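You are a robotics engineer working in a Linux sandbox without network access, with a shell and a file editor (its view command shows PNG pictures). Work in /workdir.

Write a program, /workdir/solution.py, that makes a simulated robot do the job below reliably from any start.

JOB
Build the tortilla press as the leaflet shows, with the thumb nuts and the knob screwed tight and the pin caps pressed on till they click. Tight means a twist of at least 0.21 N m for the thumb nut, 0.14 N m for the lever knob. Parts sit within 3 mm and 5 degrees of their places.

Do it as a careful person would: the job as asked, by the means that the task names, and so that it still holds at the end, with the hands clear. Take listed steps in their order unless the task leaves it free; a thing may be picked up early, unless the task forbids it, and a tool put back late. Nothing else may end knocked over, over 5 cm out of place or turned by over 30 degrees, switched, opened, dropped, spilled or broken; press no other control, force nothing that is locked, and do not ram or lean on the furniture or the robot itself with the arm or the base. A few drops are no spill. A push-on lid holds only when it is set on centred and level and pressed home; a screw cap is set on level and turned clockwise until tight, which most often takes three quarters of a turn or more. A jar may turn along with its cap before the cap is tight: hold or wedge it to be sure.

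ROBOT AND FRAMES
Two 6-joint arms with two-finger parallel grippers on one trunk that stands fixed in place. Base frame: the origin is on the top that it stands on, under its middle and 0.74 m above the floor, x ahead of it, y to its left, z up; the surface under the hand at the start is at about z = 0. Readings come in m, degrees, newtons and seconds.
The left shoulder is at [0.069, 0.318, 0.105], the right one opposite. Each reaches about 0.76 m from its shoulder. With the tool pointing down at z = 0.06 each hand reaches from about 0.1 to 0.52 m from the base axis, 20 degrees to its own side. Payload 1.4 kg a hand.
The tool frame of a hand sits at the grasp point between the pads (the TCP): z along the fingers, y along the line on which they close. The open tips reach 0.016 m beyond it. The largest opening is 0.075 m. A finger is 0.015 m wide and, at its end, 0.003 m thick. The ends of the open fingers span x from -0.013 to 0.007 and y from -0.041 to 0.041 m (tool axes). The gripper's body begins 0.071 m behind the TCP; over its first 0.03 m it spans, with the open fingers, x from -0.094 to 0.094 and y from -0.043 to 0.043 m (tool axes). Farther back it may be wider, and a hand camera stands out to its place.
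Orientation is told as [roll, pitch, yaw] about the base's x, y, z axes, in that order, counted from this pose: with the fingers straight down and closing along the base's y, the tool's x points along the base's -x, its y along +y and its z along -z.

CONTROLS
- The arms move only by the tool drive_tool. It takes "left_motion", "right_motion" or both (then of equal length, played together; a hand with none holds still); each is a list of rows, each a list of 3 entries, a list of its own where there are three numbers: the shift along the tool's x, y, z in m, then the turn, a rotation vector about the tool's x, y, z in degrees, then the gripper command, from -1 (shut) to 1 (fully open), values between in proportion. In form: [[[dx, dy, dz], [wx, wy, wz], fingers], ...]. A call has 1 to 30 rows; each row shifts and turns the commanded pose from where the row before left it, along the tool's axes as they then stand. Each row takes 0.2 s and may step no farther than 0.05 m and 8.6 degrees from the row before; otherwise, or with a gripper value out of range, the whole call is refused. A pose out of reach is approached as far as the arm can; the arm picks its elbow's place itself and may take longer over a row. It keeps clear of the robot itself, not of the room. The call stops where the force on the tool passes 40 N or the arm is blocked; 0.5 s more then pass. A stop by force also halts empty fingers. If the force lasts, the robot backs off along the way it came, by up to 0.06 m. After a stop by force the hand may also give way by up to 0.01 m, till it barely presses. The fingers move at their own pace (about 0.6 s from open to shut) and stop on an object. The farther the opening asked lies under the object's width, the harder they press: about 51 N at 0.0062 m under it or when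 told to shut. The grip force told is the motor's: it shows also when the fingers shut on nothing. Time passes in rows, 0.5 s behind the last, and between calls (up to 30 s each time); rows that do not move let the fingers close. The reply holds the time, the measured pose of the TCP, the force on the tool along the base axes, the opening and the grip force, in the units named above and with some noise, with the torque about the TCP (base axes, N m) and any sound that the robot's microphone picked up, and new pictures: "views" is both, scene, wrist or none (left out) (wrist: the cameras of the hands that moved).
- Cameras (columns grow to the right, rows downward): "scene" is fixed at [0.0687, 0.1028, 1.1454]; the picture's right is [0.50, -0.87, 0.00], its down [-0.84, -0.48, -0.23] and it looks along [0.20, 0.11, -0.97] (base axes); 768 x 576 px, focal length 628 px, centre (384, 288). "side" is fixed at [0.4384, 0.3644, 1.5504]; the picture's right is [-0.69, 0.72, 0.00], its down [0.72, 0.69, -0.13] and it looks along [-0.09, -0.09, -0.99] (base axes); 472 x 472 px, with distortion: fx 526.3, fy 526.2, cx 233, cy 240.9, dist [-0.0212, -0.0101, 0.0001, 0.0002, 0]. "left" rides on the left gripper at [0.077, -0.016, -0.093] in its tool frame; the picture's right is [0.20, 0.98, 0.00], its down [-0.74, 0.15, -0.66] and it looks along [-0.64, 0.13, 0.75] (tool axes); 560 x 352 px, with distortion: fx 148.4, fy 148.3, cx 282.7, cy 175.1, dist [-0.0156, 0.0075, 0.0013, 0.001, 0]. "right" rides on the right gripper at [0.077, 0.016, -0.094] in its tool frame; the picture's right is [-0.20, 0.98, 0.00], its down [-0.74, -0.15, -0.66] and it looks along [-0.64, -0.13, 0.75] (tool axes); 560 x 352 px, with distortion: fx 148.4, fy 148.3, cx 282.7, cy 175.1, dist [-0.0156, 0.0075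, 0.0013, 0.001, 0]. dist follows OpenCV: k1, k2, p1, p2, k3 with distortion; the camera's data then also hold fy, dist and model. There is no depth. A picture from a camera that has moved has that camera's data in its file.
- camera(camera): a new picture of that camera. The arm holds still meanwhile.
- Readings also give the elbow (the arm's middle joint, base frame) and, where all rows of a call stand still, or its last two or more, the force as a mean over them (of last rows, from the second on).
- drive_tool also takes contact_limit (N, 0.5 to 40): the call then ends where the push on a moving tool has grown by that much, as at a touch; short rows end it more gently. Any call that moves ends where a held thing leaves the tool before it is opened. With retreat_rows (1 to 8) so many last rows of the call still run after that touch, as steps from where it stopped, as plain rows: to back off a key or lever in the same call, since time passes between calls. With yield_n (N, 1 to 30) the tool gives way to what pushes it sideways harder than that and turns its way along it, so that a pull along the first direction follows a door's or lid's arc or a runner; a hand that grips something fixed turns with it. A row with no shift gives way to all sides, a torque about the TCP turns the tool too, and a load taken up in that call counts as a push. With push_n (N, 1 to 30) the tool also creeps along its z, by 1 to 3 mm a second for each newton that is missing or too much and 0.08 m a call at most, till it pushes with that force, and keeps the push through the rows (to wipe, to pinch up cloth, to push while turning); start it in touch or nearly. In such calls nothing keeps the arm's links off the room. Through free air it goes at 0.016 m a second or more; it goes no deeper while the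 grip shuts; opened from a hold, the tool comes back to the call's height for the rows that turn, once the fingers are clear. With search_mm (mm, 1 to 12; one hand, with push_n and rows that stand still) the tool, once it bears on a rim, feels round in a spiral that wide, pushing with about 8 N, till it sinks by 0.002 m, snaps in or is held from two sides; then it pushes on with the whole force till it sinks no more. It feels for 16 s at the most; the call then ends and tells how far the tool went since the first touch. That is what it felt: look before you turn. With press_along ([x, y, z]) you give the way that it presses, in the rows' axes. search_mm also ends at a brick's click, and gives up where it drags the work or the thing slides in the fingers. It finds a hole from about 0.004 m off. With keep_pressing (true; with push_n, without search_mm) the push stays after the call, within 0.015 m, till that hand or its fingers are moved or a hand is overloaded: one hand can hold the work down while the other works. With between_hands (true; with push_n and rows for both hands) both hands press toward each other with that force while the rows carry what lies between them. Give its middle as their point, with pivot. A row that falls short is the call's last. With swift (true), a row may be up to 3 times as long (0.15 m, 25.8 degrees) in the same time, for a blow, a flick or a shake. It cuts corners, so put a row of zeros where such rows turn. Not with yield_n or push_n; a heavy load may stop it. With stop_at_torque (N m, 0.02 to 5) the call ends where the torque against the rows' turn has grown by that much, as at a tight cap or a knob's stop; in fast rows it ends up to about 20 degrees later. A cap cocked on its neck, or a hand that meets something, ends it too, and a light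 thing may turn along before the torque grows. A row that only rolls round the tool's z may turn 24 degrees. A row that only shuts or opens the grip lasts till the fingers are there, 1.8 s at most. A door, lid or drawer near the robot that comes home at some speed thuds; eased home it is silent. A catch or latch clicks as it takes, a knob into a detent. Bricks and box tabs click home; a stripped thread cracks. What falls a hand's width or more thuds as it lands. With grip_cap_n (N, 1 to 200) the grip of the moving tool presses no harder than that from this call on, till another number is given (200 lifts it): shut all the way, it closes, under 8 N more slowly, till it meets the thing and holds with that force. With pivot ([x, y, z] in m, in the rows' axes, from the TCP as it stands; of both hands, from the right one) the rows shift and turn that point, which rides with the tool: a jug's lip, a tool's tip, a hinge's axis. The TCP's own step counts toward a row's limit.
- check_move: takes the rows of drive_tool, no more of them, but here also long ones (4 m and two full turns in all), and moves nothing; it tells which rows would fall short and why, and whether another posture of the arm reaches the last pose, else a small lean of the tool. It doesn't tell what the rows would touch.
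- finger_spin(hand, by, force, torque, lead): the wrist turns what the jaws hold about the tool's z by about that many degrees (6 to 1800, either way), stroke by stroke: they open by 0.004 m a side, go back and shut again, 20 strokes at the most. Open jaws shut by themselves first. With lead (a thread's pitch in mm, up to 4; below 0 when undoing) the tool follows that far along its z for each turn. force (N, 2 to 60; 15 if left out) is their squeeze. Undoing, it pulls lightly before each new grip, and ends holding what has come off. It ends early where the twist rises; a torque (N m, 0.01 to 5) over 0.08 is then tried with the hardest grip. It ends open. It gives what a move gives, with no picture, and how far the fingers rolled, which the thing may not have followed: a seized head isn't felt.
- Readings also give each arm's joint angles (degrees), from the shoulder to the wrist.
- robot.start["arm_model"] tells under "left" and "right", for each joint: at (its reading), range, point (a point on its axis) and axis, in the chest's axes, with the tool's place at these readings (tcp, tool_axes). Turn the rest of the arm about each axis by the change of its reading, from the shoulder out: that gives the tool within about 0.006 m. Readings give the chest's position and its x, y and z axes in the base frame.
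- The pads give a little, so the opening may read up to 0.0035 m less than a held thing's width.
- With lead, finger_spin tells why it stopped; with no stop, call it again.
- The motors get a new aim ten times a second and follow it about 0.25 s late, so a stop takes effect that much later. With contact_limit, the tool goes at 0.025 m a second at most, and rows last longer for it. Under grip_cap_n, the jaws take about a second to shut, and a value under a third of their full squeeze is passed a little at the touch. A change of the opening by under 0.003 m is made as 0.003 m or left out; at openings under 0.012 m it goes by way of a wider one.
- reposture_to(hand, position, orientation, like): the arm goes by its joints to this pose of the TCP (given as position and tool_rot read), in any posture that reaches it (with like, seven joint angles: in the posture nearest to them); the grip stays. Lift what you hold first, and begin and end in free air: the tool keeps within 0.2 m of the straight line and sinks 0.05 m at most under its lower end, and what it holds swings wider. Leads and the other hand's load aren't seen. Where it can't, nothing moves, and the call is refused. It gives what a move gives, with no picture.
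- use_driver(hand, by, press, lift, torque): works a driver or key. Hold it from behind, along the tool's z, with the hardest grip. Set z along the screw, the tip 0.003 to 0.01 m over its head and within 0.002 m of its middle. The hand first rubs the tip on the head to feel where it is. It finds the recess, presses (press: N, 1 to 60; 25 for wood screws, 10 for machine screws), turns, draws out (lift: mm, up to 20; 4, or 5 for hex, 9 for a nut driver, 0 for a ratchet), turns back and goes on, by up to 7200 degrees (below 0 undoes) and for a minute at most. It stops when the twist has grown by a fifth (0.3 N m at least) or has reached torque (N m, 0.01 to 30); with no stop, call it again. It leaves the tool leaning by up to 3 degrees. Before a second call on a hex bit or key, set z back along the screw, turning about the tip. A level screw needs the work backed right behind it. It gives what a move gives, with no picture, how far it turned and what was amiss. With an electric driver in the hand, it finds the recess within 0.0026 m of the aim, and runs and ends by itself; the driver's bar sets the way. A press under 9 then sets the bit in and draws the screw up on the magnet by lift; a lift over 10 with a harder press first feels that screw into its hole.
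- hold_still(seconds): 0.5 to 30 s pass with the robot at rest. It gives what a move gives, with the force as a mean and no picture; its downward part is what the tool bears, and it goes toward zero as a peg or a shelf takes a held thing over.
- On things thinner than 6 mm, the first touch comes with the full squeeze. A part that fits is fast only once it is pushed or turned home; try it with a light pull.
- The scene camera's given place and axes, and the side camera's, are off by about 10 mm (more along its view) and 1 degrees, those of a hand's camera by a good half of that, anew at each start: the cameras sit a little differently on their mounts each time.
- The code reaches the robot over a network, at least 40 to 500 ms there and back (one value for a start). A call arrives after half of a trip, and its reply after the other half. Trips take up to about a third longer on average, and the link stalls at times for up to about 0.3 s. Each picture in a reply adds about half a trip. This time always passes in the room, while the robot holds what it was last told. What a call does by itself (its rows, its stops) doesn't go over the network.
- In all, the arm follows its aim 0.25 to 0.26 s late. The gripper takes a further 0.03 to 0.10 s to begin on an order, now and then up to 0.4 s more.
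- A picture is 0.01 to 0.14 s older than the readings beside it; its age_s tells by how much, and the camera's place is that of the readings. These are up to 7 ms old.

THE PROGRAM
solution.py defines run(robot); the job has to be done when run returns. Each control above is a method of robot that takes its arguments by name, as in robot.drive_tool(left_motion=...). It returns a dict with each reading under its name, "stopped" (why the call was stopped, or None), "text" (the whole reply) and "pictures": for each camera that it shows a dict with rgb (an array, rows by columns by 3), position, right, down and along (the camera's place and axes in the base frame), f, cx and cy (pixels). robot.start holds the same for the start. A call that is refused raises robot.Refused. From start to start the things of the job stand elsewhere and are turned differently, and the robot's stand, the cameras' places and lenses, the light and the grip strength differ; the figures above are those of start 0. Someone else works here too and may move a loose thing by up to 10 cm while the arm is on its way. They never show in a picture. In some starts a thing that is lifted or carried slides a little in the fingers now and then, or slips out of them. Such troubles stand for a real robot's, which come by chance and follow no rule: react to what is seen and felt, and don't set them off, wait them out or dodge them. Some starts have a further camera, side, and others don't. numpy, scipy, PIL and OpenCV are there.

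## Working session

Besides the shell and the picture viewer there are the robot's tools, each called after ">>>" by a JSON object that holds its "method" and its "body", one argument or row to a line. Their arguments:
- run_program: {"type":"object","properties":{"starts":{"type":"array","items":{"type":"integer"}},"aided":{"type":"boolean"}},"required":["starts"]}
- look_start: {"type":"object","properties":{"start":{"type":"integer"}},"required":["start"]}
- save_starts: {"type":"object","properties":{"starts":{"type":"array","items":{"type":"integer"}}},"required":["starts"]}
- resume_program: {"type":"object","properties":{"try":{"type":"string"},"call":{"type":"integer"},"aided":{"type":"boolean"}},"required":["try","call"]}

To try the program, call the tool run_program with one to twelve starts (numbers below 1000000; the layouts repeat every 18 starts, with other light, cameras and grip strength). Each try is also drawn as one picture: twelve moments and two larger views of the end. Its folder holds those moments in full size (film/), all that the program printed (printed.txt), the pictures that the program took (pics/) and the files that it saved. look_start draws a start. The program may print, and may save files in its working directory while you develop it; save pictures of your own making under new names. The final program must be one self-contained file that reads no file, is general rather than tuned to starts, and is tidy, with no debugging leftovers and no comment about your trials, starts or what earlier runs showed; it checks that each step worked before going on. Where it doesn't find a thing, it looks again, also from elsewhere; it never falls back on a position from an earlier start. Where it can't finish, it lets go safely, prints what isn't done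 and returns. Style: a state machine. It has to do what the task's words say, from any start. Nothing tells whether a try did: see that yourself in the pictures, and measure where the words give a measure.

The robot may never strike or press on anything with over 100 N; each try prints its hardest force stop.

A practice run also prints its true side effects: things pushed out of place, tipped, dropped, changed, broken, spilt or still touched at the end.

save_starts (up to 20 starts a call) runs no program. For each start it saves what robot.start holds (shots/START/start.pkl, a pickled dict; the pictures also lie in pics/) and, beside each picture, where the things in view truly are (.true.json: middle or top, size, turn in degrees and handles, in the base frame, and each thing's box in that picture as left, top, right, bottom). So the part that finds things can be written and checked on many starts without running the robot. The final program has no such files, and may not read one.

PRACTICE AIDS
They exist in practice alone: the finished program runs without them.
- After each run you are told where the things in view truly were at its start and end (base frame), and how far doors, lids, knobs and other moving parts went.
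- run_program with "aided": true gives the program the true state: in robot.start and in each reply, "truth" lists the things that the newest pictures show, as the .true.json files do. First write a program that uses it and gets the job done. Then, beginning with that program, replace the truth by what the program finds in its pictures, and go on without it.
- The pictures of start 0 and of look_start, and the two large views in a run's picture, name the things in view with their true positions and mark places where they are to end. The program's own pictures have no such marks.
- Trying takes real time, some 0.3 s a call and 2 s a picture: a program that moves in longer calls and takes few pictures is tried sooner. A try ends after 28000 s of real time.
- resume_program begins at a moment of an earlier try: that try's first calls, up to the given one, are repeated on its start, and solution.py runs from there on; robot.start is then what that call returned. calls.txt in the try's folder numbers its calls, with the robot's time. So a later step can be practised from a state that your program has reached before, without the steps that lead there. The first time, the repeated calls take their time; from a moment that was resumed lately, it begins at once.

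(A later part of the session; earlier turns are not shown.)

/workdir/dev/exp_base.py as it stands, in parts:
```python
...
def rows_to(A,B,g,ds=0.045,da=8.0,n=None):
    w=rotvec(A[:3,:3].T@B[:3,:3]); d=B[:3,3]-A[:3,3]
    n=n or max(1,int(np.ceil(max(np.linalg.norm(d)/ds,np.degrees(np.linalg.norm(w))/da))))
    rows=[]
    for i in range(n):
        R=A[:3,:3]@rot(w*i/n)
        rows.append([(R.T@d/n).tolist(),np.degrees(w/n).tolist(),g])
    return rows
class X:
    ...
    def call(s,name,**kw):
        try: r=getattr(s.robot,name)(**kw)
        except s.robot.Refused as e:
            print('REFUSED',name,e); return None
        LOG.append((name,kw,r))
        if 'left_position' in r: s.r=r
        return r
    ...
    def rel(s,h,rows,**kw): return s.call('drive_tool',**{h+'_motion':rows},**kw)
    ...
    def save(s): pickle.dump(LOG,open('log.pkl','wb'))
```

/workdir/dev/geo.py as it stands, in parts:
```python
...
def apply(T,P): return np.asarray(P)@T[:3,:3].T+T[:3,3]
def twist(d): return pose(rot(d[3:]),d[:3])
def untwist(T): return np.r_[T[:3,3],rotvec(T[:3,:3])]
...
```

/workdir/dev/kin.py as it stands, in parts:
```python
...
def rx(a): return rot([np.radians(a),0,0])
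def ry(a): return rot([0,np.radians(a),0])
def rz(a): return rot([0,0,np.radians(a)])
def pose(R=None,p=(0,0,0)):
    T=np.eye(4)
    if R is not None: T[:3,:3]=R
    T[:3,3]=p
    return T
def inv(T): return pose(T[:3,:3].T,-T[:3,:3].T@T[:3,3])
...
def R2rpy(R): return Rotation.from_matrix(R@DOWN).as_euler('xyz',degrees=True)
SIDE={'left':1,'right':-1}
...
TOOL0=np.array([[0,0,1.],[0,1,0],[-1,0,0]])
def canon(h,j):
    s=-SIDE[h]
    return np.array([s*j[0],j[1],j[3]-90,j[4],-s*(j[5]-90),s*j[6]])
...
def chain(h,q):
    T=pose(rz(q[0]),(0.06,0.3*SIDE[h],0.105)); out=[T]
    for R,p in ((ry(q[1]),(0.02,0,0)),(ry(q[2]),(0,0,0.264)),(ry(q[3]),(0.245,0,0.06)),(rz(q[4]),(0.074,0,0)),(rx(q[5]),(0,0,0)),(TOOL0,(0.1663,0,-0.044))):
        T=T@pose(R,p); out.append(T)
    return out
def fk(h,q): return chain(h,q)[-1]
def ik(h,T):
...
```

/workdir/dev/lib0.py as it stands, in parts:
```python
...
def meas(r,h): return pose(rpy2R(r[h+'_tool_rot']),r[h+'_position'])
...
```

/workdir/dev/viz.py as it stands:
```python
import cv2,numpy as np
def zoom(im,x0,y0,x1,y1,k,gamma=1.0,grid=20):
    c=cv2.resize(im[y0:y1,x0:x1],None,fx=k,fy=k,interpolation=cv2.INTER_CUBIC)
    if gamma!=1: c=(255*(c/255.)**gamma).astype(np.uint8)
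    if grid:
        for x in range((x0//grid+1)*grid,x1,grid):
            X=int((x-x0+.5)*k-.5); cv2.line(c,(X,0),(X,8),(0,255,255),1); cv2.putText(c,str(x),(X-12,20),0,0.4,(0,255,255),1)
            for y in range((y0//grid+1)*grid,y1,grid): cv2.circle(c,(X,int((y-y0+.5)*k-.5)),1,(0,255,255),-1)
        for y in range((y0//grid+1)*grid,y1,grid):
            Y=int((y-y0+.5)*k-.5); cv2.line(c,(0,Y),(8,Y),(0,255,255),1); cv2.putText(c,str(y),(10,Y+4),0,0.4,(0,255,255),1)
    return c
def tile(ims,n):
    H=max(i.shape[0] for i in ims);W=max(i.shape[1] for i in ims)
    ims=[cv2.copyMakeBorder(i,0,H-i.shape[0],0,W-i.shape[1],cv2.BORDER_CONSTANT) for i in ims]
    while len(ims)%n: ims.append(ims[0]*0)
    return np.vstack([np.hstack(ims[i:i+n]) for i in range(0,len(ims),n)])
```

View /workdir/tmp/a.png

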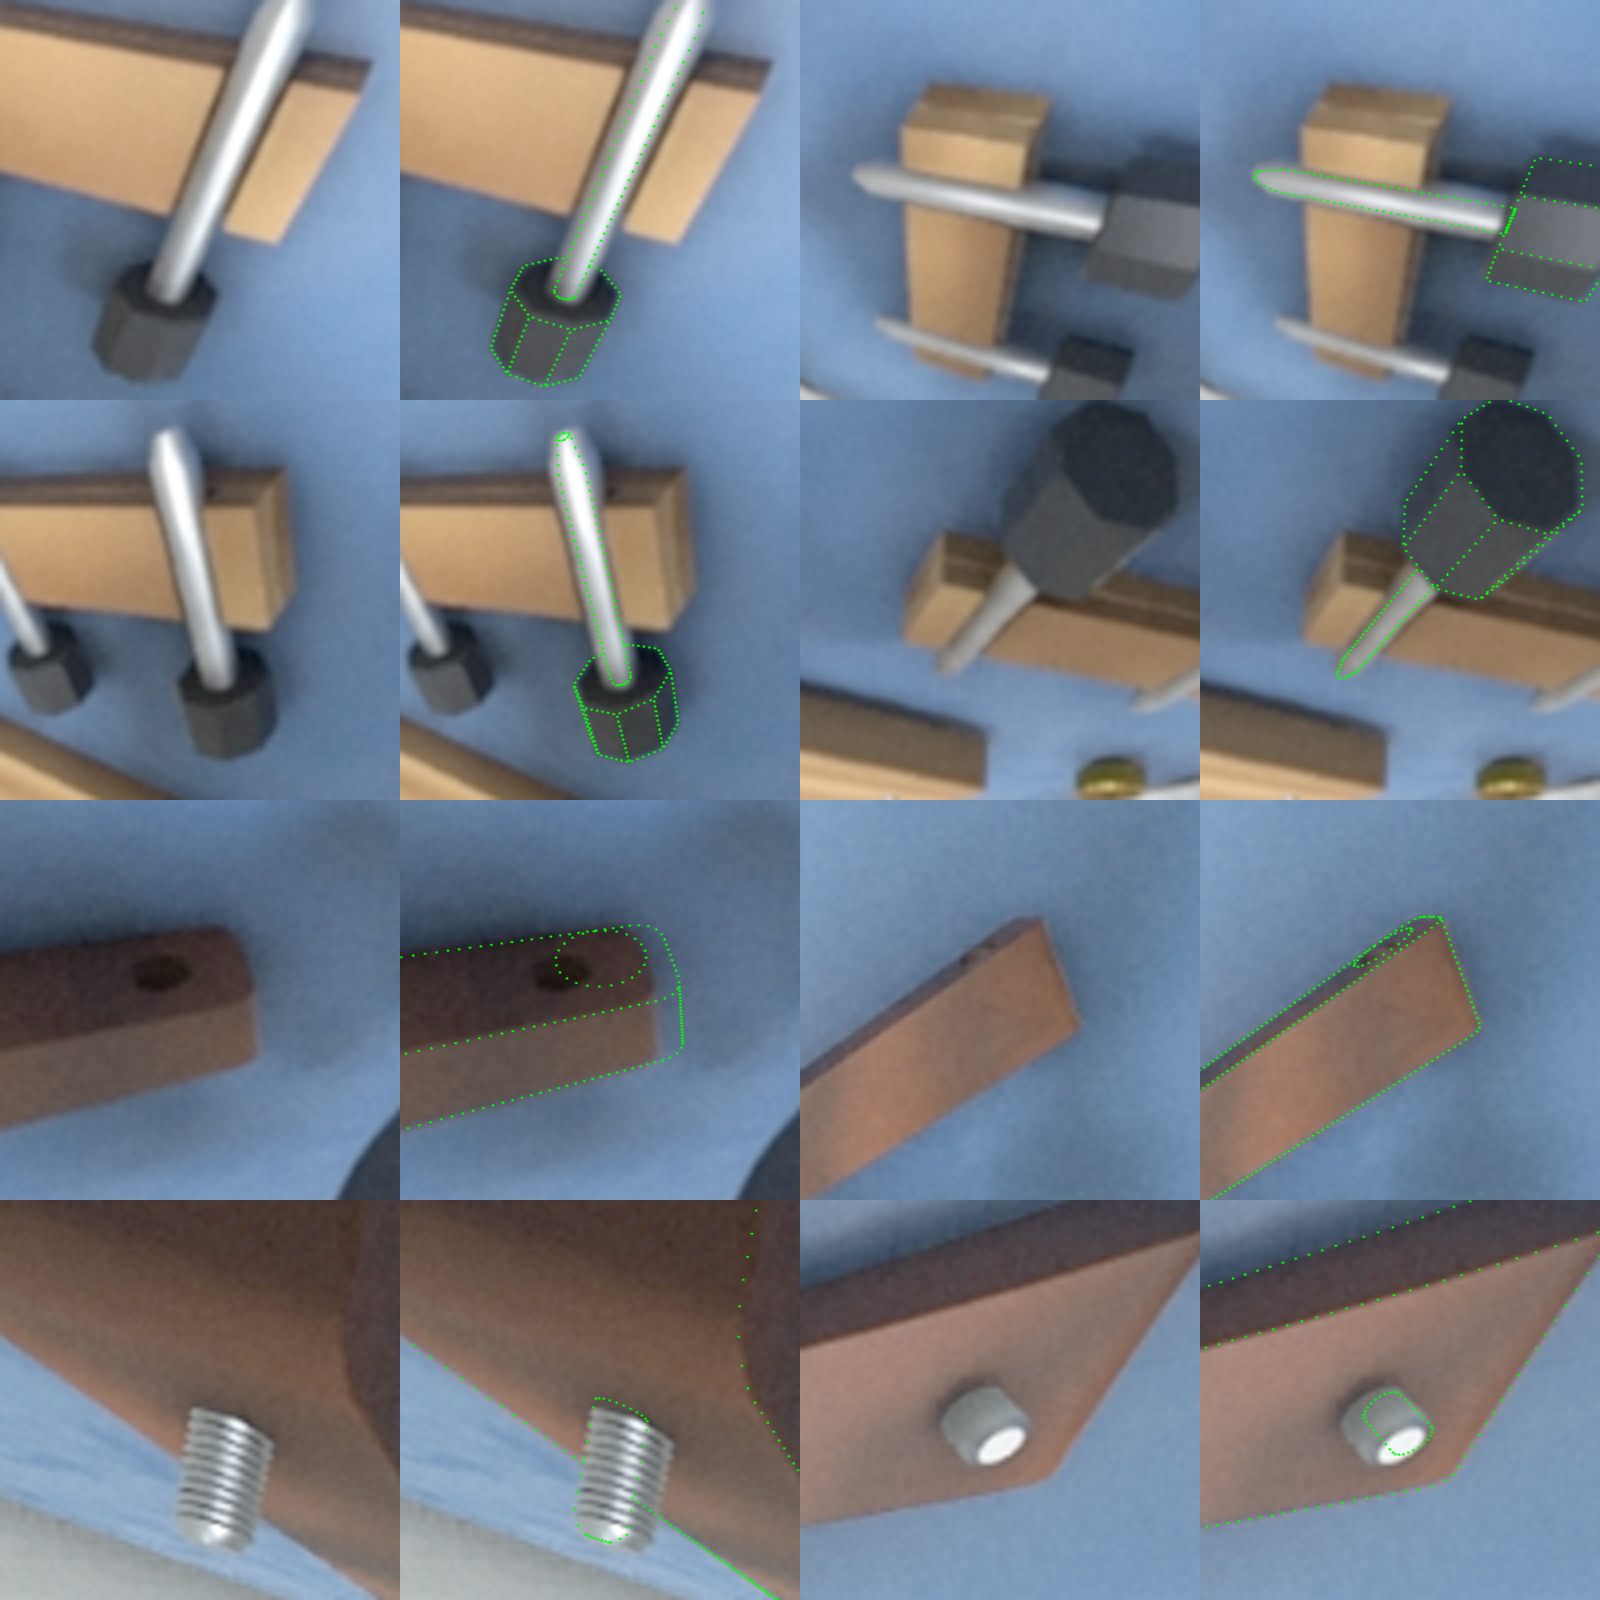

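```bash
cd /workdir/dev; export OMP_NUM_THREADS=1 OPENBLAS_NUM_THREADS=1; python - <<'E'
import json
P=json.load(open('par.json'))
P['pin'].update(r=3.9,rt=2.2,Lt=45,Ls=52.3); P['lever'].update(xh=-110,zh=11,rp=4.4,xs=108.5,rs=2.9); P['base'].update(rs=2.9,z0=0.3); P['rest'].update(a=25.7,b=34.3)
json.dump(P,open('par.json','w'))
E
cat > t_k1.py <<'E'
from lib0 import *
XM=pickle.load(open('mounts.pkl','rb'))
O=pickle.load(open('cams2.pkl','rb'))
for s,h in sorted({(o['s'],o['h']) for o in O}):
    print(s,h)
    for o in O:
        if (o['s'],o['h'])!=(s,h): continue
        T=o['C']@inv(XM[s,h]); M=meas(o['r'],h); q=canon(h,o['r'][h+'_joint angles']); qm=ik(h,M); qt=ik(h,T)
        e=untwist(inv(M)@T); sd=np.sqrt(np.diag(o['cov']))
        if qt is None or o['n']<250: continue
        print(o['i'],o['tag'][-5:],int(o['n']),np.round(q).astype(int),'dp',((T[:3,3]-M[:3,3])*1000).round(1),'dq',(qt-qm).round(2),'sd',(sd[:3].max()*1000).round(1))
E
python t_k1.py | head -100
```

```text
4 left
11  base 430 [-25 -13  15  65 -22  73] dp [-5.  -4.2  5.4] dq [-1.27 -3.16  2.2  -2.74  0.37 -2.87] sd 0.8
12  base 482 [-31   7   4  73 -27  77] dp [-3.9 -5.7  1.5] dq [-1.18 -3.01  3.32 -4.26  0.08 -3.28] sd 0.5
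13  base 512 [-39  14  -4  78 -16  90] dp [-3.4 -6.3  0.4] dq [-0.95 -2.34  2.96 -3.88 -0.44 -2.81] sd 0.4
14  base 487 [-50  26 -12  76 -14  61] dp [-6.3 -8.2 -2.6] dq [-1.16 -2.35  3.8  -4.8  -0.53 -2.95] sd 0.2
15  base 505 [-40  18  -8  67 -11  45] dp [-6.3 -8.6  1.1] dq [-1.27 -2.43  3.25 -3.84 -0.27 -2.71] sd 0.4
16  base 444 [-56  29 -20  79   2  38] dp [-8.5 -9.5 -3.3] dq [-1.34 -2.12  3.58 -4.33 -0.57 -3.15] sd 0.5
17  base 613 [-58  14  -8  71   6  14] dp [-10.5 -11.3  -0.8] dq [-1.9  -1.71  2.39 -3.33 -0.18 -3.64] sd 0.4
18  base 418 [-77   9  13  59  19  26] dp [-14.2 -11.7  -4. ] dq [-2.34 -0.04  0.63 -2.44 -0.22 -4.47] sd 0.4
19  base 542 [-69  28  -6  75  29  41] dp [-12.7  -9.4  -6.3] dq [-1.81 -0.79  1.52 -2.74 -1.06 -3.95] sd 0.4
20  base 645 [-74   0  20  72  23  79] dp [-12.6  -9.3  -2.5] dq [-2.76 -0.23  0.39 -1.71 -0.61 -5.02] sd 0.4
21  base 517 [-57 -11  33  42  -6  83] dp [-9.3 -9.5  4.3] dq [-2.73 -1.6   1.33 -2.81  0.91 -3.97] sd 0.3
22  base 496 [-38   8   7  70 -29  35] dp [-6.5 -8.1  0.1] dq [-1.6  -2.89  3.32 -4.49 -0.08 -3.51] sd 0.5
23  base 615 [-60 -14  31  38   4 -11] dp [-11.7 -10.8   5.1] dq [-2.96 -1.65  1.3  -2.39  1.27 -3.93] sd 0.3
24  base 911 [-56  -4  20  54  18  -9] dp [-11.2 -12.5   0.5] dq [-2.68 -1.63  1.62 -2.17  0.21 -4.16] sd 0.3
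25  base 886 [-50   9  -3  68  20 -39] dp [ -9.3 -13.1   0.6] dq [-2.18 -1.97  2.42 -2.82 -0.13 -3.68] sd 0.3
26  base 723 [-57   9  13  52  32 -59] dp [ -8.7 -12.9   0.2] dq [-2.11 -1.15  1.62 -2.17  0.06 -4.12] sd 0.2
27  base 380 [-44 -13  17  52   3 -90] dp [ -8.9 -10.8   9.3] dq [-3.03 -2.19  1.45 -2.33  1.47 -3.81] sd 0.6
28  base 989 [-41  40 -36  81  -7 -33] dp [ -6.9 -10.5  -2.1] dq [-1.34 -3.8   6.75 -6.19 -0.24 -3.01] sd 0.2
29  base 1108 [-27  22 -16  78  -8 -18] dp [-4.5 -8.3 -0.1] dq [-1.06 -3.55  4.9  -4.82 -0.33 -2.74] sd 0.3
30  base 845 [-42  -7  34  22   5   4] dp [-7.9 -8.1  6. ] dq [-1.82 -2.58  2.39 -2.84  0.8  -2.86] sd 0.2
31  base 403 [-52 -21  48  18 -11  31] dp [-10.4  -7.3   6.7] dq [-2.91 -2.6   1.84 -2.62  1.93 -3.57] sd 0.3
32  base 458 [ -6  -5  26  63 -48 106] dp [-3.7 -1.6  3.9] dq [-0.52 -3.73  2.93 -3.46  0.1  -2.38] sd 0.8
33 acket 796 [ 38   7  26  80 -40  86] dp [-3.5  9.3 -3.1] dq [ 2.57 -1.93  1.98 -2.14  0.17  1.55] sd 0.2
34 acket 425 [22 18 16 66  8 26] dp [-3.2  7.4 -2.9] dq [ 2.31 -2.97  3.31 -4.14 -1.02  0.64] sd 0.3
35 acket 776 [ 33  -5  31  49 -10   1] dp [-2.5  6.   3.9] dq [ 2.23 -2.87  2.11 -2.31 -1.52  0.54] sd 0.2
36 acket 653 [ 39 -13  44  35 -19  21] dp [-4.   7.1  5.8] dq [ 2.92 -2.73  1.57 -1.4  -2.08  1.17] sd 0.1
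37 acket 453 [ 14 -28  48  37  25 -20] dp [-2.1  1.1  6.2] dq [ 1.66 -4.49  2.01 -1.7  -1.86 -0.16] sd 0.4
40 plate 349 [ 17  20  -4  47  27 -67] dp [-1.   3.4  6.8] dq [ 0.97 -3.29  4.19 -4.64 -1.36 -0.84] sd 0.3
41 plate 359 [ 28  24 -12  58   8 -98] dp [-1.2  6.5  7.9] dq [ 1.31 -3.01  3.94 -4.55 -1.5  -0.49] sd 0.5
42 plate 341 [ 32  17  -2  40 -14 -25] dp [-4.3  4.6  8.5] dq [ 1.41 -2.97  3.52 -3.74 -1.64 -0.49] sd 0.8
43 plate 407 [ 38  15   9  32 -32  21] dp [-6.2  5.9  7.9] dq [ 1.68 -2.38  2.48 -2.53 -1.54 -0.02] sd 0.6
44 plate 707 [ 38  39 -31  65 -40  57] dp [-7.1  9.3  3.5] dq [ 1.8  -2.77  4.5  -3.68 -1.3   0.37] sd 0.3
45 plate 643 [ 19  24 -14  60 -11  77] dp [-4.6  6.2  5.3] dq [ 1.36 -3.34  4.37 -4.08 -1.08 -0.56] sd 0.3
46 t pin 564 [-15   8  23  40  -9  66] dp [-2.8 -2.1  4.1] dq [-0.18 -2.98  3.17 -3.34 -0.34 -1.92] sd 0.2
47 t pin 560 [ -8  -7  45  12 -27  51] dp [-4.4 -2.   8.2] dq [-0.2  -3.37  2.62 -2.47 -0.27 -1.49] sd 0.2
48 t pin 680 [-19  13  17  29  22   7] dp [-3.2 -3.8  2.9] dq [-0.3  -3.03  3.89 -4.14 -0.47 -1.87] sd 0.2
49 t pin 469 [-14   0  32  27  37 -81] dp [-1.5 -4.8  7.1] dq [-0.6  -2.9   2.78 -2.97 -0.33 -1.92] sd 0.4
50 b nut 704 [-53 -17  45  47   2 -58] dp [ -8.6 -12.9   3.3] dq [-3.66 -2.26  1.46 -2.38  0.76 -5.23] sd 0.2
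51 b nut 626 [-77 -28  56  38  25 -50] dp [-15.3 -13.5   3.1] dq [-5.14 -0.09 -0.07 -0.59  1.61 -6.8 ] sd 0.3
52 b nut 294 [-52 -20  50  37 -28   4] dp [ -9.9 -10.3   2.7] dq [-3.61 -2.89  2.22 -4.31  1.29 -5.3 ] sd 0.4
4 right
14  base 798 [27 14 18 38 35 70] dp [-0.2 -0.7 -3.1] dq [ 0.29 -0.34  0.63  0.07 -1.55  3.31] sd 0.3
15  base 638 [ 26  21  -4  61  23 106] dp [ 0.8 -0.3 -2.9] dq [ 0.44 -0.17  0.38  0.01 -1.31  3.35] sd 0.3
16  base 598 [ 32  19 -19  76   6 105] dp [ 2.9 -1.4 -2.7] dq [ 0.2   0.17  0.1   0.2  -1.22  3.47] sd 0.4
17  base 1029 [ 47  40 -32  76  -2  82] dp [ 0.2 -0.3 -4.3] dq [ 0.44 -0.05  0.87 -0.16 -1.44  3.57] sd 0.1
18  base 1051 [ 47  28 -28  66  -2  62] dp [-0.4  0.4 -3.6] dq [ 0.49  0.01  0.61  0.12 -1.59  3.51] sd 0.2
19  base 1125 [ 45  34 -24  74  10  56] dp [-1.3  0.  -3.8] dq [ 0.57 -0.37  1.14 -0.38 -1.72  3.58] sd 0.1
20  base 774 [ 56  33 -21  59  -4  28] dp [-1.5 -2.2 -4.3] dq [ 0.33 -0.37  1.45 -0.45 -1.65  3.43] sd 0.1
21  base 534 [64 18 -5 45 -7 16] dp [-2.1 -3.1 -5. ] dq [ 0.43 -0.46  1.63 -0.56 -1.77  3.34] sd 0.2
22  base 781 [ 58   7   9  45 -19  28] dp [-3.  -1.3 -3.8] dq [ 0.68 -0.42  1.38 -0.48 -1.68  3.36] sd 0.2
23  base 1056 [ 58  25 -16  63 -20  54] dp [-0.8 -1.1 -3.3] dq [ 0.45 -0.33  1.28 -0.32 -1.62  3.59] sd 0.2
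24  base 754 [ 74  30 -13  60 -44  59] dp [ 0.4 -1.2 -3.9] dq [ 0.31 -0.01  1.27 -0.45 -1.59  3.58] sd 0.1
25  base 806 [ 69  37 -23  80 -43  92] dp [-0.   1.8 -3.5] dq [ 0.64  0.2   1.   -0.37 -1.49  4.04] sd 0.1
26  base 803 [ 54  11  14  42  -7 105] dp [ 0.9 -1.2 -3.2] dq [ 0.55  0.02  0.61 -0.04 -1.6   3.47] sd 0.2
27  base 599 [51 13  2 44 -6 -1] dp [-3.4 -2.8 -4. ] dq [ 0.38 -0.69  1.71 -0.76 -1.41  3.  ] sd 0.2
28  base 580 [ 64  24 -10  58   0 -23] dp [-1.2 -4.9 -4.5] dq [ 0.27 -0.7   2.04 -1.12 -1.85  3.24] sd 0.2
29  base 469 [ 53   2  14  43   1 -42] dp [-3.  -3.9 -4. ] dq [ 0.48 -0.46  1.28 -0.55 -1.7   3.15] sd 0.3
30  base 636 [ 54   9  -2  68   6 -67] dp [-0.7 -5.6 -2.7] dq [ 0.18 -0.52  1.24 -0.59 -1.66  3.3 ] sd 0.3
31  base 502 [ 33  10   7  52  32 -70] dp [-2.5 -5.  -4.4] dq [ 0.08 -0.46  1.13 -0.53 -1.45  3.28] sd 0.3
32  base 445 [ 43 -11  36  25  35 -61] dp [-1.2 -6.6 -6.3] dq [-0.13 -0.67  1.35 -0.38 -1.5   2.96] sd 0.3
33  base 795 [  61   -6   17   60   -9 -101] dp [ 0.5 -6.  -2. ] dq [ 0.2  -0.49  1.08 -0.55 -1.49  3.27] sd 0.3
34  base 447 [ 37  28 -16  61  32 -29] dp [-3.1 -3.5 -3.7] dq [ 0.19 -0.49  1.28 -0.38 -1.56  3.03] sd 0.3
35  base 469 [ 66 -14  32  28 -16 -11] dp [-1.7 -3.8 -4.8] dq [ 0.39 -0.4   1.25 -0.41 -1.66  3.07] sd 0.2
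36 acket 608 [ 57 -20  44  49   7 -30] dp [-1.2 -5.5 -3.5] dq [ 0.4  -0.75  1.27 -0.41 -1.88  3.21] sd 0.1
39 acket 614 [ -3 -18  48  64   5  72] dp [ 1.2 -1.8 -3. ] dq [ 0.09 -0.59  0.79 -0.68 -0.95  3.22] sd 0.1
40 acket 667 [  1 -30  52  71   3  82] dp [ 1.6 -2.1 -3.2] dq [-0.05 -0.37  0.7  -0.54 -0.81  3.19] sd 0.1
41 r pad 459 [ 17   5  24  52 -38  77] dp [ 1.  -1.2 -0.6] dq [ 0.1  -0.25  0.67 -0.33 -0.87  3.5 ] sd 0.2
42 r pad 313 [  0  16  12  67 -16 100] dp [ 2.6 -0.7 -1.3] dq [ 0.32 -0.13  0.45 -0.54 -0.67  3.33] sd 0.4
43 r pad 531 [ -2  18  11  59 -11  55] dp [ 0.3  0.7 -1.3] dq [ 0.3  -0.21  0.54 -0.17 -0.82  3.47] sd 0.2
44 r pad 628 [  8  -4  40  20 -17  21] dp [-1.9 -0.7 -1.9] dq [-0.06 -0.37  0.87 -0.43 -0.79  3.24] sd 0.1
45 r pad 487 [ -1  -5  40  20  30 -38] dp [-3.7 -0.8 -3.2] dq [ 0.02 -0.29  0.82 -0.46 -0.98  3.19] sd 0.2
46 r pad 545 [  2  22   9  76  44 -97] dp [-2.1 -4.3 -3.3] dq [-0.2  -0.59  1.13 -1.58 -1.14  3.73] sd 0.1
47 r pad 615 [  25   12   19   76    0 -104] dp [ 0.8 -5.7 -0.3] dq [-0.37 -0.52  0.86 -1.17 -1.17  3.04] sd 0.2
48 lever 574 [-16   1  23  49  12 -82] dp [-4.1 -2.4 -2.7] dq [-0.4  -0.2   0.74 -0.62 -0.51  2.92] sd 0.3
49 lever 469 [-36  10  18  50  43 -64] dp [-2.9  1.7 -3.8] dq [ 0.12  0.02  0.68 -0.61 -0.74  3.27] sd 0.3
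50 lever 428 [-32 -17  41  30  23 -33] dp [-2.8  0.1 -3.9] dq [-0.38 -0.08  0.81 -0.62 -0.52  3.29] sd 0.4
51 lever 298 [  0 -27  66   1 -13 -20] dp [-2.3 -0.9 -3.5] dq [-0.41 -0.11  0.79 -0.72 -0.42  3.12] sd 0.2
52 lever 319 [ -6  -4  30  31 -18  28] dp [-0.1  1.8 -1.9] dq [ 0.31 -0.24  0.77 -0.54 -0.76  3.27] sd 0.6
53 lever 316 [-41  16  12  49  20  41] dp [-6.4  1.  -5.3] dq [-2.44 -0.73  3.81 -2.73  4.3   1.15] sd 1.1
54 lever 517 [-33  16   4  66   6  98] dp [ 1.1 -2.3 -2.9] dq [ 0.    0.3   0.2  -0.16 -0.34  3.24] sd 0.4
55 b nut 504 [ 14  19   9  64 -10  91] dp [ 1.6 -1.5 -1.4] dq [ 0.19 -0.19  0.51 -0.27 -0.97  3.43] sd 0.2
56 b nut 264 [ 32  11  25  55 -44 111] dp [ 2.6 -1.8  0. ] dq [ 0.07 -0.02  0.55 -0.44 -0.99  3.4 ] sd 0.1
57 b nut 412 [ 30  10  23  20 -15  14] dp [-2.7 -0.5 -2.1] dq [ 0.25 -0.2   0.63  0.04 -1.12  3.26] sd 0.2
58 b nut 535 [ 31  -7  49   3   6 -38] dp [-2.5 -4.3 -3.7] dq [-0.13 -0.28  0.97 -0.6  -1.15  2.95] sd 0.1
59 b nut 389 [ 27  -2  36  26  18 -74] dp [-2.9 -4.4 -3.2] dq [ 0.07 -0.41  0.93 -0.54 -1.22  2.99] sd 0.3
60 b nut 858 [  33   26   -2   81   10 -109] dp [ 1.2 -5.3 -1.2] dq [-0.06 -0.43  0.97 -1.17 -1.34  3.43] sd 0.2
61 n cap 497 [  74    2   32   66    1 -100] dp [ 4.1 -5.2 -1.8] dq [ 0.01 -0.47  1.28 -1.28 -1.74  3.46] sd 0.2
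63 n cap 780 [ 52  -5  36  41 -25  33] dp [-1.7 -1.4 -2.8] dq [ 0.64 -0.42  1.21 -0.54 -1.64  3.45] sd 0.1
64 n cap 773 [ 55   5  23  61 -34  76] dp [ 1.3 -1.4 -2.4] dq [ 0.36 -0.07  0.94 -0.3  -1.45  3.87] sd 0.1
65  knob 494 [ 28  15  17  29 -32  68] dp [-0.6  0.2 -1. ] dq [ 0.37 -0.23  0.84 -0.42 -1.07  3.3 ] sd 0.2
66  knob 348 [ 34  15  16  14 -17  -2] dp [-1.9 -2.7 -3.5] dq [ 0.03 -0.43  1.58 -1.37 -1.27  2.85] sd 0.2
67  knob 496 [ 17  16  12  43  40 -91] dp [-2.7 -3.3 -4.1] dq [ 0.13 -0.14  0.61 -0.36 -1.22  3.13] sd 0.2
13 left
11  base 397 [-34 -22  22  64 -18  64] dp [-4.4  4.1 -2.1] dq [-0.12 -0.96  0.88 -0.07  0.93 -3.8 ] sd 0.8
12  base 470 [-39  -2  13  68 -26  68] dp [-3.1  5.4 -1.7] dq [ 0.02 -0.82  1.05 -0.36  1.08 -3.85] sd 0.7
13  base 422 [-56  15   5  78 -20  80] dp [-0.3  5.1 -2. ] dq [ 0.06 -0.63  1.26 -0.99  0.95 -3.8 ] sd 0.4
14  base 373 [-30  10   6  77 -29 105] dp [-0.4  5.2 -2.5] dq [ 0.32  0.06  0.36 -0.18  0.71 -3.06] sd 0.4
15  base 440 [-69 -14  36  42  -1  71] dp [-1.5  6.2 -3.4] dq [-0.15 -0.71  1.11 -0.3   0.86 -3.75] sd 0.3
16  base 516 [-47   8   3  62  -9  38] dp [-3.8  3.5 -1.3] dq [ 0.   -0.69  1.03 -0.22  0.59 -3.41] sd 0.4Exception ignored on flushing sys.stdout:
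BrokenPipeError: [Errno 32] Broken pipe
```

```bash
cd /workdir/dev; export OMP_NUM_THREADS=1 OPENBLAS_NUM_THREADS=1; cat > t_k2.py <<'E'
from lib0 import *
from scipy.optimize import least_squares
XM=pickle.load(open('mounts.pkl','rb'))
O=pickle.load(open('cams2.pkl','rb'))
AX=[2,1,1,1,2,0]
MASS=[(1,(0,0,0.132),1.2),(2,(0.12,0,0.05),0.9),(3,(0.06,0,0.04),0.45),(4,(0.02,0,0),0.35),(6,(-0.035,0,-0.1),0.7)]
def torques(h,q):
    C=chain(h,q); tau=np.zeros(6)
    for i,p,m in MASS:
        P=apply(C[i],p)
        for j in range(min(i+1,6)): tau[j]+=np.cross(P-C[j][:3,3],[0,0,-9.81*m])@C[j][:3,AX[j]]
    return tau
LOGS={run:pickle.load(open(f'../runs/{run}/log.pkl','rb')) for run in {o['run'] for o in O}}
for o in O:
    h=o['h']; o['M']=meas(o['r'],h); o['q']=ik(h,o['M']); o['tau']=torques(h,o['q']); L=LOGS[o['run']]
    qs=[canon(h,r[h+'_joint angles']) for n,k,r in L[:o['i']+1] if h+'_joint angles' in r]; dirn=np.zeros(6)
    for a in qs[::-1]:
        d=qs[-1]-a; dirn=np.where((dirn==0)&(np.abs(d)>1),np.sign(d),dirn)
    o['dir']=dirn; o['W']=np.linalg.cholesky(np.linalg.inv(o['cov']+np.diag([0.0002**2]*3+[0.001**2]*3))).T
del LOGS
def model(h,o,P):
    q=o['q']; q=q+P.get('off',0)+P.get('gain',0)*q/57.3+P.get('k',0)*o['tau']+P.get('back',0)*o['dir']+P.get('gb',0)*np.tanh(o['tau']/0.05)+P.get('sin',0)*np.sin(np.radians(q))+P.get('cos',0)*np.cos(np.radians(q))
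    T=pose(None,(0.06,0.3*SIDE[h],0.105))@twist(P.get('base',np.zeros(6))*[.001,.001,.001,.01745,.01745,.01745])
    G=P.get('geo',np.zeros(36)).reshape(6,6)*[.001,.001,.001,.01745,.01745,.01745]
    for j,(R,p) in enumerate(((rz(q[0]),(0,0,0)),(ry(q[1]),(0.02,0,0)),(ry(q[2]),(0,0,0.264)),(ry(q[3]),(0.245,0,0.06)),(rz(q[4]),(0.074,0,0)),(rx(q[5]),(0,0,0)))): T=T@pose(R,p)@twist(G[j])
    return T@pose(TOOL0,(0.1663,0,-0.044))@twist(P.get('tool',np.zeros(6))*[.001,.001,.001,.01745,.01745,.01745])
SD=dict(off=[3]*6,gain=[1]*6,k=[1]*6,back=[0.5]*6,gb=[0.5]*6,base=[5,5,5,1,1,1],tool=[2,2,2,.5,.5,.5],geo=[2,2,2,.5,.5,.5]*6,sin=[1]*6,cos=[1]*6)
def fit(s,h,names,show=False):
    D=[o for o in O if (o['s'],o['h'])==(s,h) and o['n']>250]; sd=np.concatenate([SD[n] for n in names]); cuts=np.cumsum([len(SD[n]) for n in names])[:-1]
    un=lambda x:dict(zip(names,np.split(x,cuts)))
    err=lambda x:[untwist(inv(model(h,o,un(x))@XM[s,h])@o['C']) for o in D]
    f=lambda x:np.r_[np.concatenate([o['W']@e for o,e in zip(D,err(x))]),x/sd]
    r=least_squares(f,np.zeros(len(sd)),loss='soft_l1',f_scale=2,max_nfev=12); E=np.array([untwist(inv(model(h,o,un(r.x)))@o['C']@inv(XM[s,h])) for o in D])
    print(s,h,names,'cost %.0f'%r.cost,'med pos',(np.median(np.abs(E[:,:3]),0)*1480).round(2),'rot',np.degrees(np.median(np.abs(E[:,3:]),0)*1.48).round(2))
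    if show:
        cov=np.linalg.inv(r.jac.T@r.jac); s_=un(np.sqrt(np.diag(cov)))
        for k,v in un(r.x).items(): print('    ',k,v.round(2),'+-',s_[k].round(2))
if __name__=='__main__':
  for s,h in sorted(XM):
    if not any((o['s'],o['h'])==(s,h) for o in O): continue
    for names in (['off','tool'],['off','tool','k'],['off','tool','base'],['off','tool','base','k'],['off','tool','base','k','back']): fit(s,h,names)
    fit(s,h,['off','tool','base','k','back','gain'],True)
E
time python t_k2.py
```

```text
4 left ['off', 'tool'] cost 4065 med pos [6.84 7.13 3.81] rot [0.35 0.34 0.2 ]
4 left ['off', 'tool', 'k'] cost 3950 med pos [6.36 7.44 3.03] rot [0.37 0.45 0.21]
4 left ['off', 'tool', 'base'] cost 582 med pos [0.96 0.87 0.72] rot [0.11 0.13 0.15]
4 left ['off', 'tool', 'base', 'k'] cost 496 med pos [0.89 0.78 0.72] rot [0.11 0.12 0.16]
4 left ['off', 'tool', 'base', 'k', 'back'] cost 182 med pos [0.5  0.35 0.36] rot [0.08 0.12 0.08]
4 left ['off', 'tool', 'base', 'k', 'back', 'gain'] cost 241 med pos [0.48 0.28 0.31] rot [0.1  0.12 0.07]
     off [ 0.17 -0.2  -0.11 -2.97 -0.98 -1.09] +- [0.95 0.31 0.39 0.23 0.02 0.54]
     tool [ 1.43 -0.72 -0.05  0.16  0.05 -0.39] +- [0.11 0.43 0.25 0.02 0.03 0.54]
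     base [-15.21   0.71  -1.42   0.31  -0.4    0.16] +- [0.14 0.1  0.6  0.02 0.03 0.95]
     k [ 0.    0.1  -0.1   0.27  0.18  0.52] +- [1.   0.06 0.07 0.1  0.48 0.74]
     back [-0.11  0.01  0.02  0.01 -0.03 -0.04] +- [0.01 0.01 0.01 0.01 0.01 0.01]
     gain [-0.04 -0.35  0.09  0.02 -0.24  0.02] +- [0.02 0.4  0.05 0.1  0.22 0.02]
4 right ['off', 'tool'] cost 1349 med pos [1.35 1.2  0.65] rot [0.37 0.34 0.21]
4 right ['off', 'tool', 'k'] cost 1047 med pos [1.08 0.88 0.82] rot [0.25 0.34 0.22]
4 right ['off', 'tool', 'base'] cost 603 med pos [0.65 0.65 0.36] rot [0.14 0.14 0.12]
4 right ['off', 'tool', 'base', 'k'] cost 402 med pos [0.55 0.47 0.32] rot [0.14 0.07 0.14]
4 right ['off', 'tool', 'base', 'k', 'back'] cost 309 med pos [0.43 0.34 0.28] rot [0.12 0.07 0.09]
4 right ['off', 'tool', 'base', 'k', 'back', 'gain'] cost 294 med pos [0.44 0.32 0.28] rot [0.09 0.07 0.09]
     off [ 0.22 -0.01  0.65 -0.98 -0.93  2.92] +- [0.95 0.21 0.23 0.18 0.02 0.59]
     tool [ 1.43 -0.09  0.93  0.25 -0.03  0.56] +- [0.08 0.47 0.17 0.01 0.02 0.59]
     base [ 0.52 -1.7  -0.32  0.1  -0.85  0.12] +- [0.13 0.1  0.44 0.02 0.02 0.95]
     k [-0.    0.07 -0.02  0.78 -0.08 -0.21] +- [1.   0.04 0.04 0.07 0.42 0.65]
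     back [-0.1  -0.01 -0.   -0.01 -0.03  0.  ] +- [0.01 0.01 0.01 0.01 0.01 0.01]
     gain [-0.04 -0.19  0.07  0.36 -0.4  -0.02] +- [0.02 0.26 0.04 0.09 0.19 0.01]
13 left ['off', 'tool'] cost 994 med pos [1.31 1.65 1.26] rot [0.28 0.24 0.23]
13 left ['off', 'tool', 'k'] cost 860 med pos [1.49 1.21 0.85] rot [0.27 0.37 0.22]
13 left ['off', 'tool', 'base'] cost 426 med pos [0.44 0.72 0.34] rot [0.18 0.14 0.16]
13 left ['off', 'tool', 'base', 'k'] cost 277 med pos [0.45 0.59 0.33] rot [0.12 0.09 0.15]
13 left ['off', 'tool', 'base', 'k', 'back'] cost 239 med pos [0.25 0.41 0.31] rot [0.14 0.11 0.09]
13 left ['off', 'tool', 'base', 'k', 'back', 'gain'] cost 208 med pos [0.22 0.4  0.3 ] rot [0.12 0.1  0.1 ]
     off [-0.13  1.31 -1.17 -0.28  0.4  -4.56] +- [0.95 0.3  0.3  0.23 0.02 0.63]
     tool [1.54 0.23 1.06 0.07 0.02 0.66] +- [0.1  0.5  0.21 0.02 0.03 0.63]
     base [-0.44  2.51 -0.67 -0.09 -0.63 -0.01] +- [0.12 0.08 0.57 0.02 0.02 0.95]
     k [-0.   -0.19  0.24  0.4   1.38 -0.07] +- [1.   0.06 0.05 0.08 0.56 0.71]
     back [-0.08 -0.02 -0.02 -0.02  0.01 -0.01] +- [0.01 0.01 0.01 0.01 0.01 0.01]
     gain [ 0.06  1.74 -0.03  0.03  0.05 -0.01] +- [0.02 0.4  0.03 0.09 0.24 0.01]
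13 right ['off', 'tool'] cost 1121 med pos [1.78 0.82 0.89] rot [0.28 0.32 0.18]
13 right ['off', 'tool', 'k'] cost 1002 med pos [2.22 0.79 1.18] rot [0.25 0.38 0.2 ]
13 right ['off', 'tool', 'base'] cost 426 med pos [0.67 0.47 0.62] rot [0.22 0.15 0.15]
13 right ['off', 'tool', 'base', 'k'] cost 305 med pos [0.68 0.59 0.46] rot [0.1  0.1  0.13]
13 right ['off', 'tool', 'base', 'k', 'back'] cost 187 med pos [0.31 0.27 0.27] rot [0.07 0.08 0.1 ]
13 right ['off', 'tool', 'base', 'k', 'back', 'gain'] cost 179 med pos [0.26 0.36 0.33] rot [0.08 0.08 0.08]
     off [ 0.05 -0.16  0.32  0.88 -0.46 -0.71] +- [0.95 0.26 0.25 0.24 0.02 0.48]
     tool [ 1.4  -0.32 -0.07  0.2   0.02 -0.  ] +- [0.1  0.39 0.23 0.02 0.03 0.48]
     base [ 4.06  1.18 -3.04 -0.01 -0.93  0.01] +- [0.13 0.12 0.58 0.03 0.03 0.95]
     k [ 0.    0.11 -0.04  0.54  0.69  0.36] +- [1.   0.05 0.05 0.08 0.47 0.65]
     back [-0.13 -0.01  0.01  0.03 -0.02 -0.01] +- [0.01 0.01 0.01 0.01 0.01 0.01]
     gain [ 0.05 -0.48 -0.07 -0.01 -0.1   0.02] +- [0.02 0.34 0.03 0.11 0.22 0.01]
real	1m19.378s
user	1m18.856s
sys	0m0.364s
```

```bash
cd /workdir/dev
cat > e5.py <<'E'
import os
def run(robot):
    t0=time.time(); print(os.getcwd(),os.path.exists('/workdir/dev/kin.py'),os.cpu_count(),time.ctime())
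    a=np.random.rand(300,300); t=time.process_time()
    for i in range(50): a@a
    s=0
    for i in range(2000000): s+=i
    print('bench',time.process_time()-t)
    x=X(robot); h='right'; q0=np.array([20,10,0,70,0,30.]); T=fk(h,q0)
    x.call('reposture_to',hand=h,position=T[:3,3].tolist(),orientation=R2rpy(T[:3,:3]).tolist()); cmd=q0.copy(); out=[]
    def step(q,n=1):
        nonlocal cmd
        x.rel(h,rows_to(fk(h,cmd),fk(h,q),1,n=n)); cmd=np.array(q); out.append((cmd,ik(h,meas(x.r,h)),x.r['t']))
    step(q0)
    for amp in (1,):
        for k in list(range(1,9))+list(range(7,-9,-1))+list(range(-7,1)): step(q0+k*0.15*np.array([1,1,1,2,2,2]))
    for i in range(3): step(q0)
    for k in (1,0,-1,0,0.5,0,-0.5,0): step(q0+k*6*np.array([1,1,-1,1,1,1]),3)
    for c,q,t in out: print(t,(c-q0).round(2),(q-c).round(2))
    print('real',time.time()-t0,time.ctime()); x.save()
E
cat kin.py exp_base.py e5.py > ../solution.py
```

```text
(no output)
```

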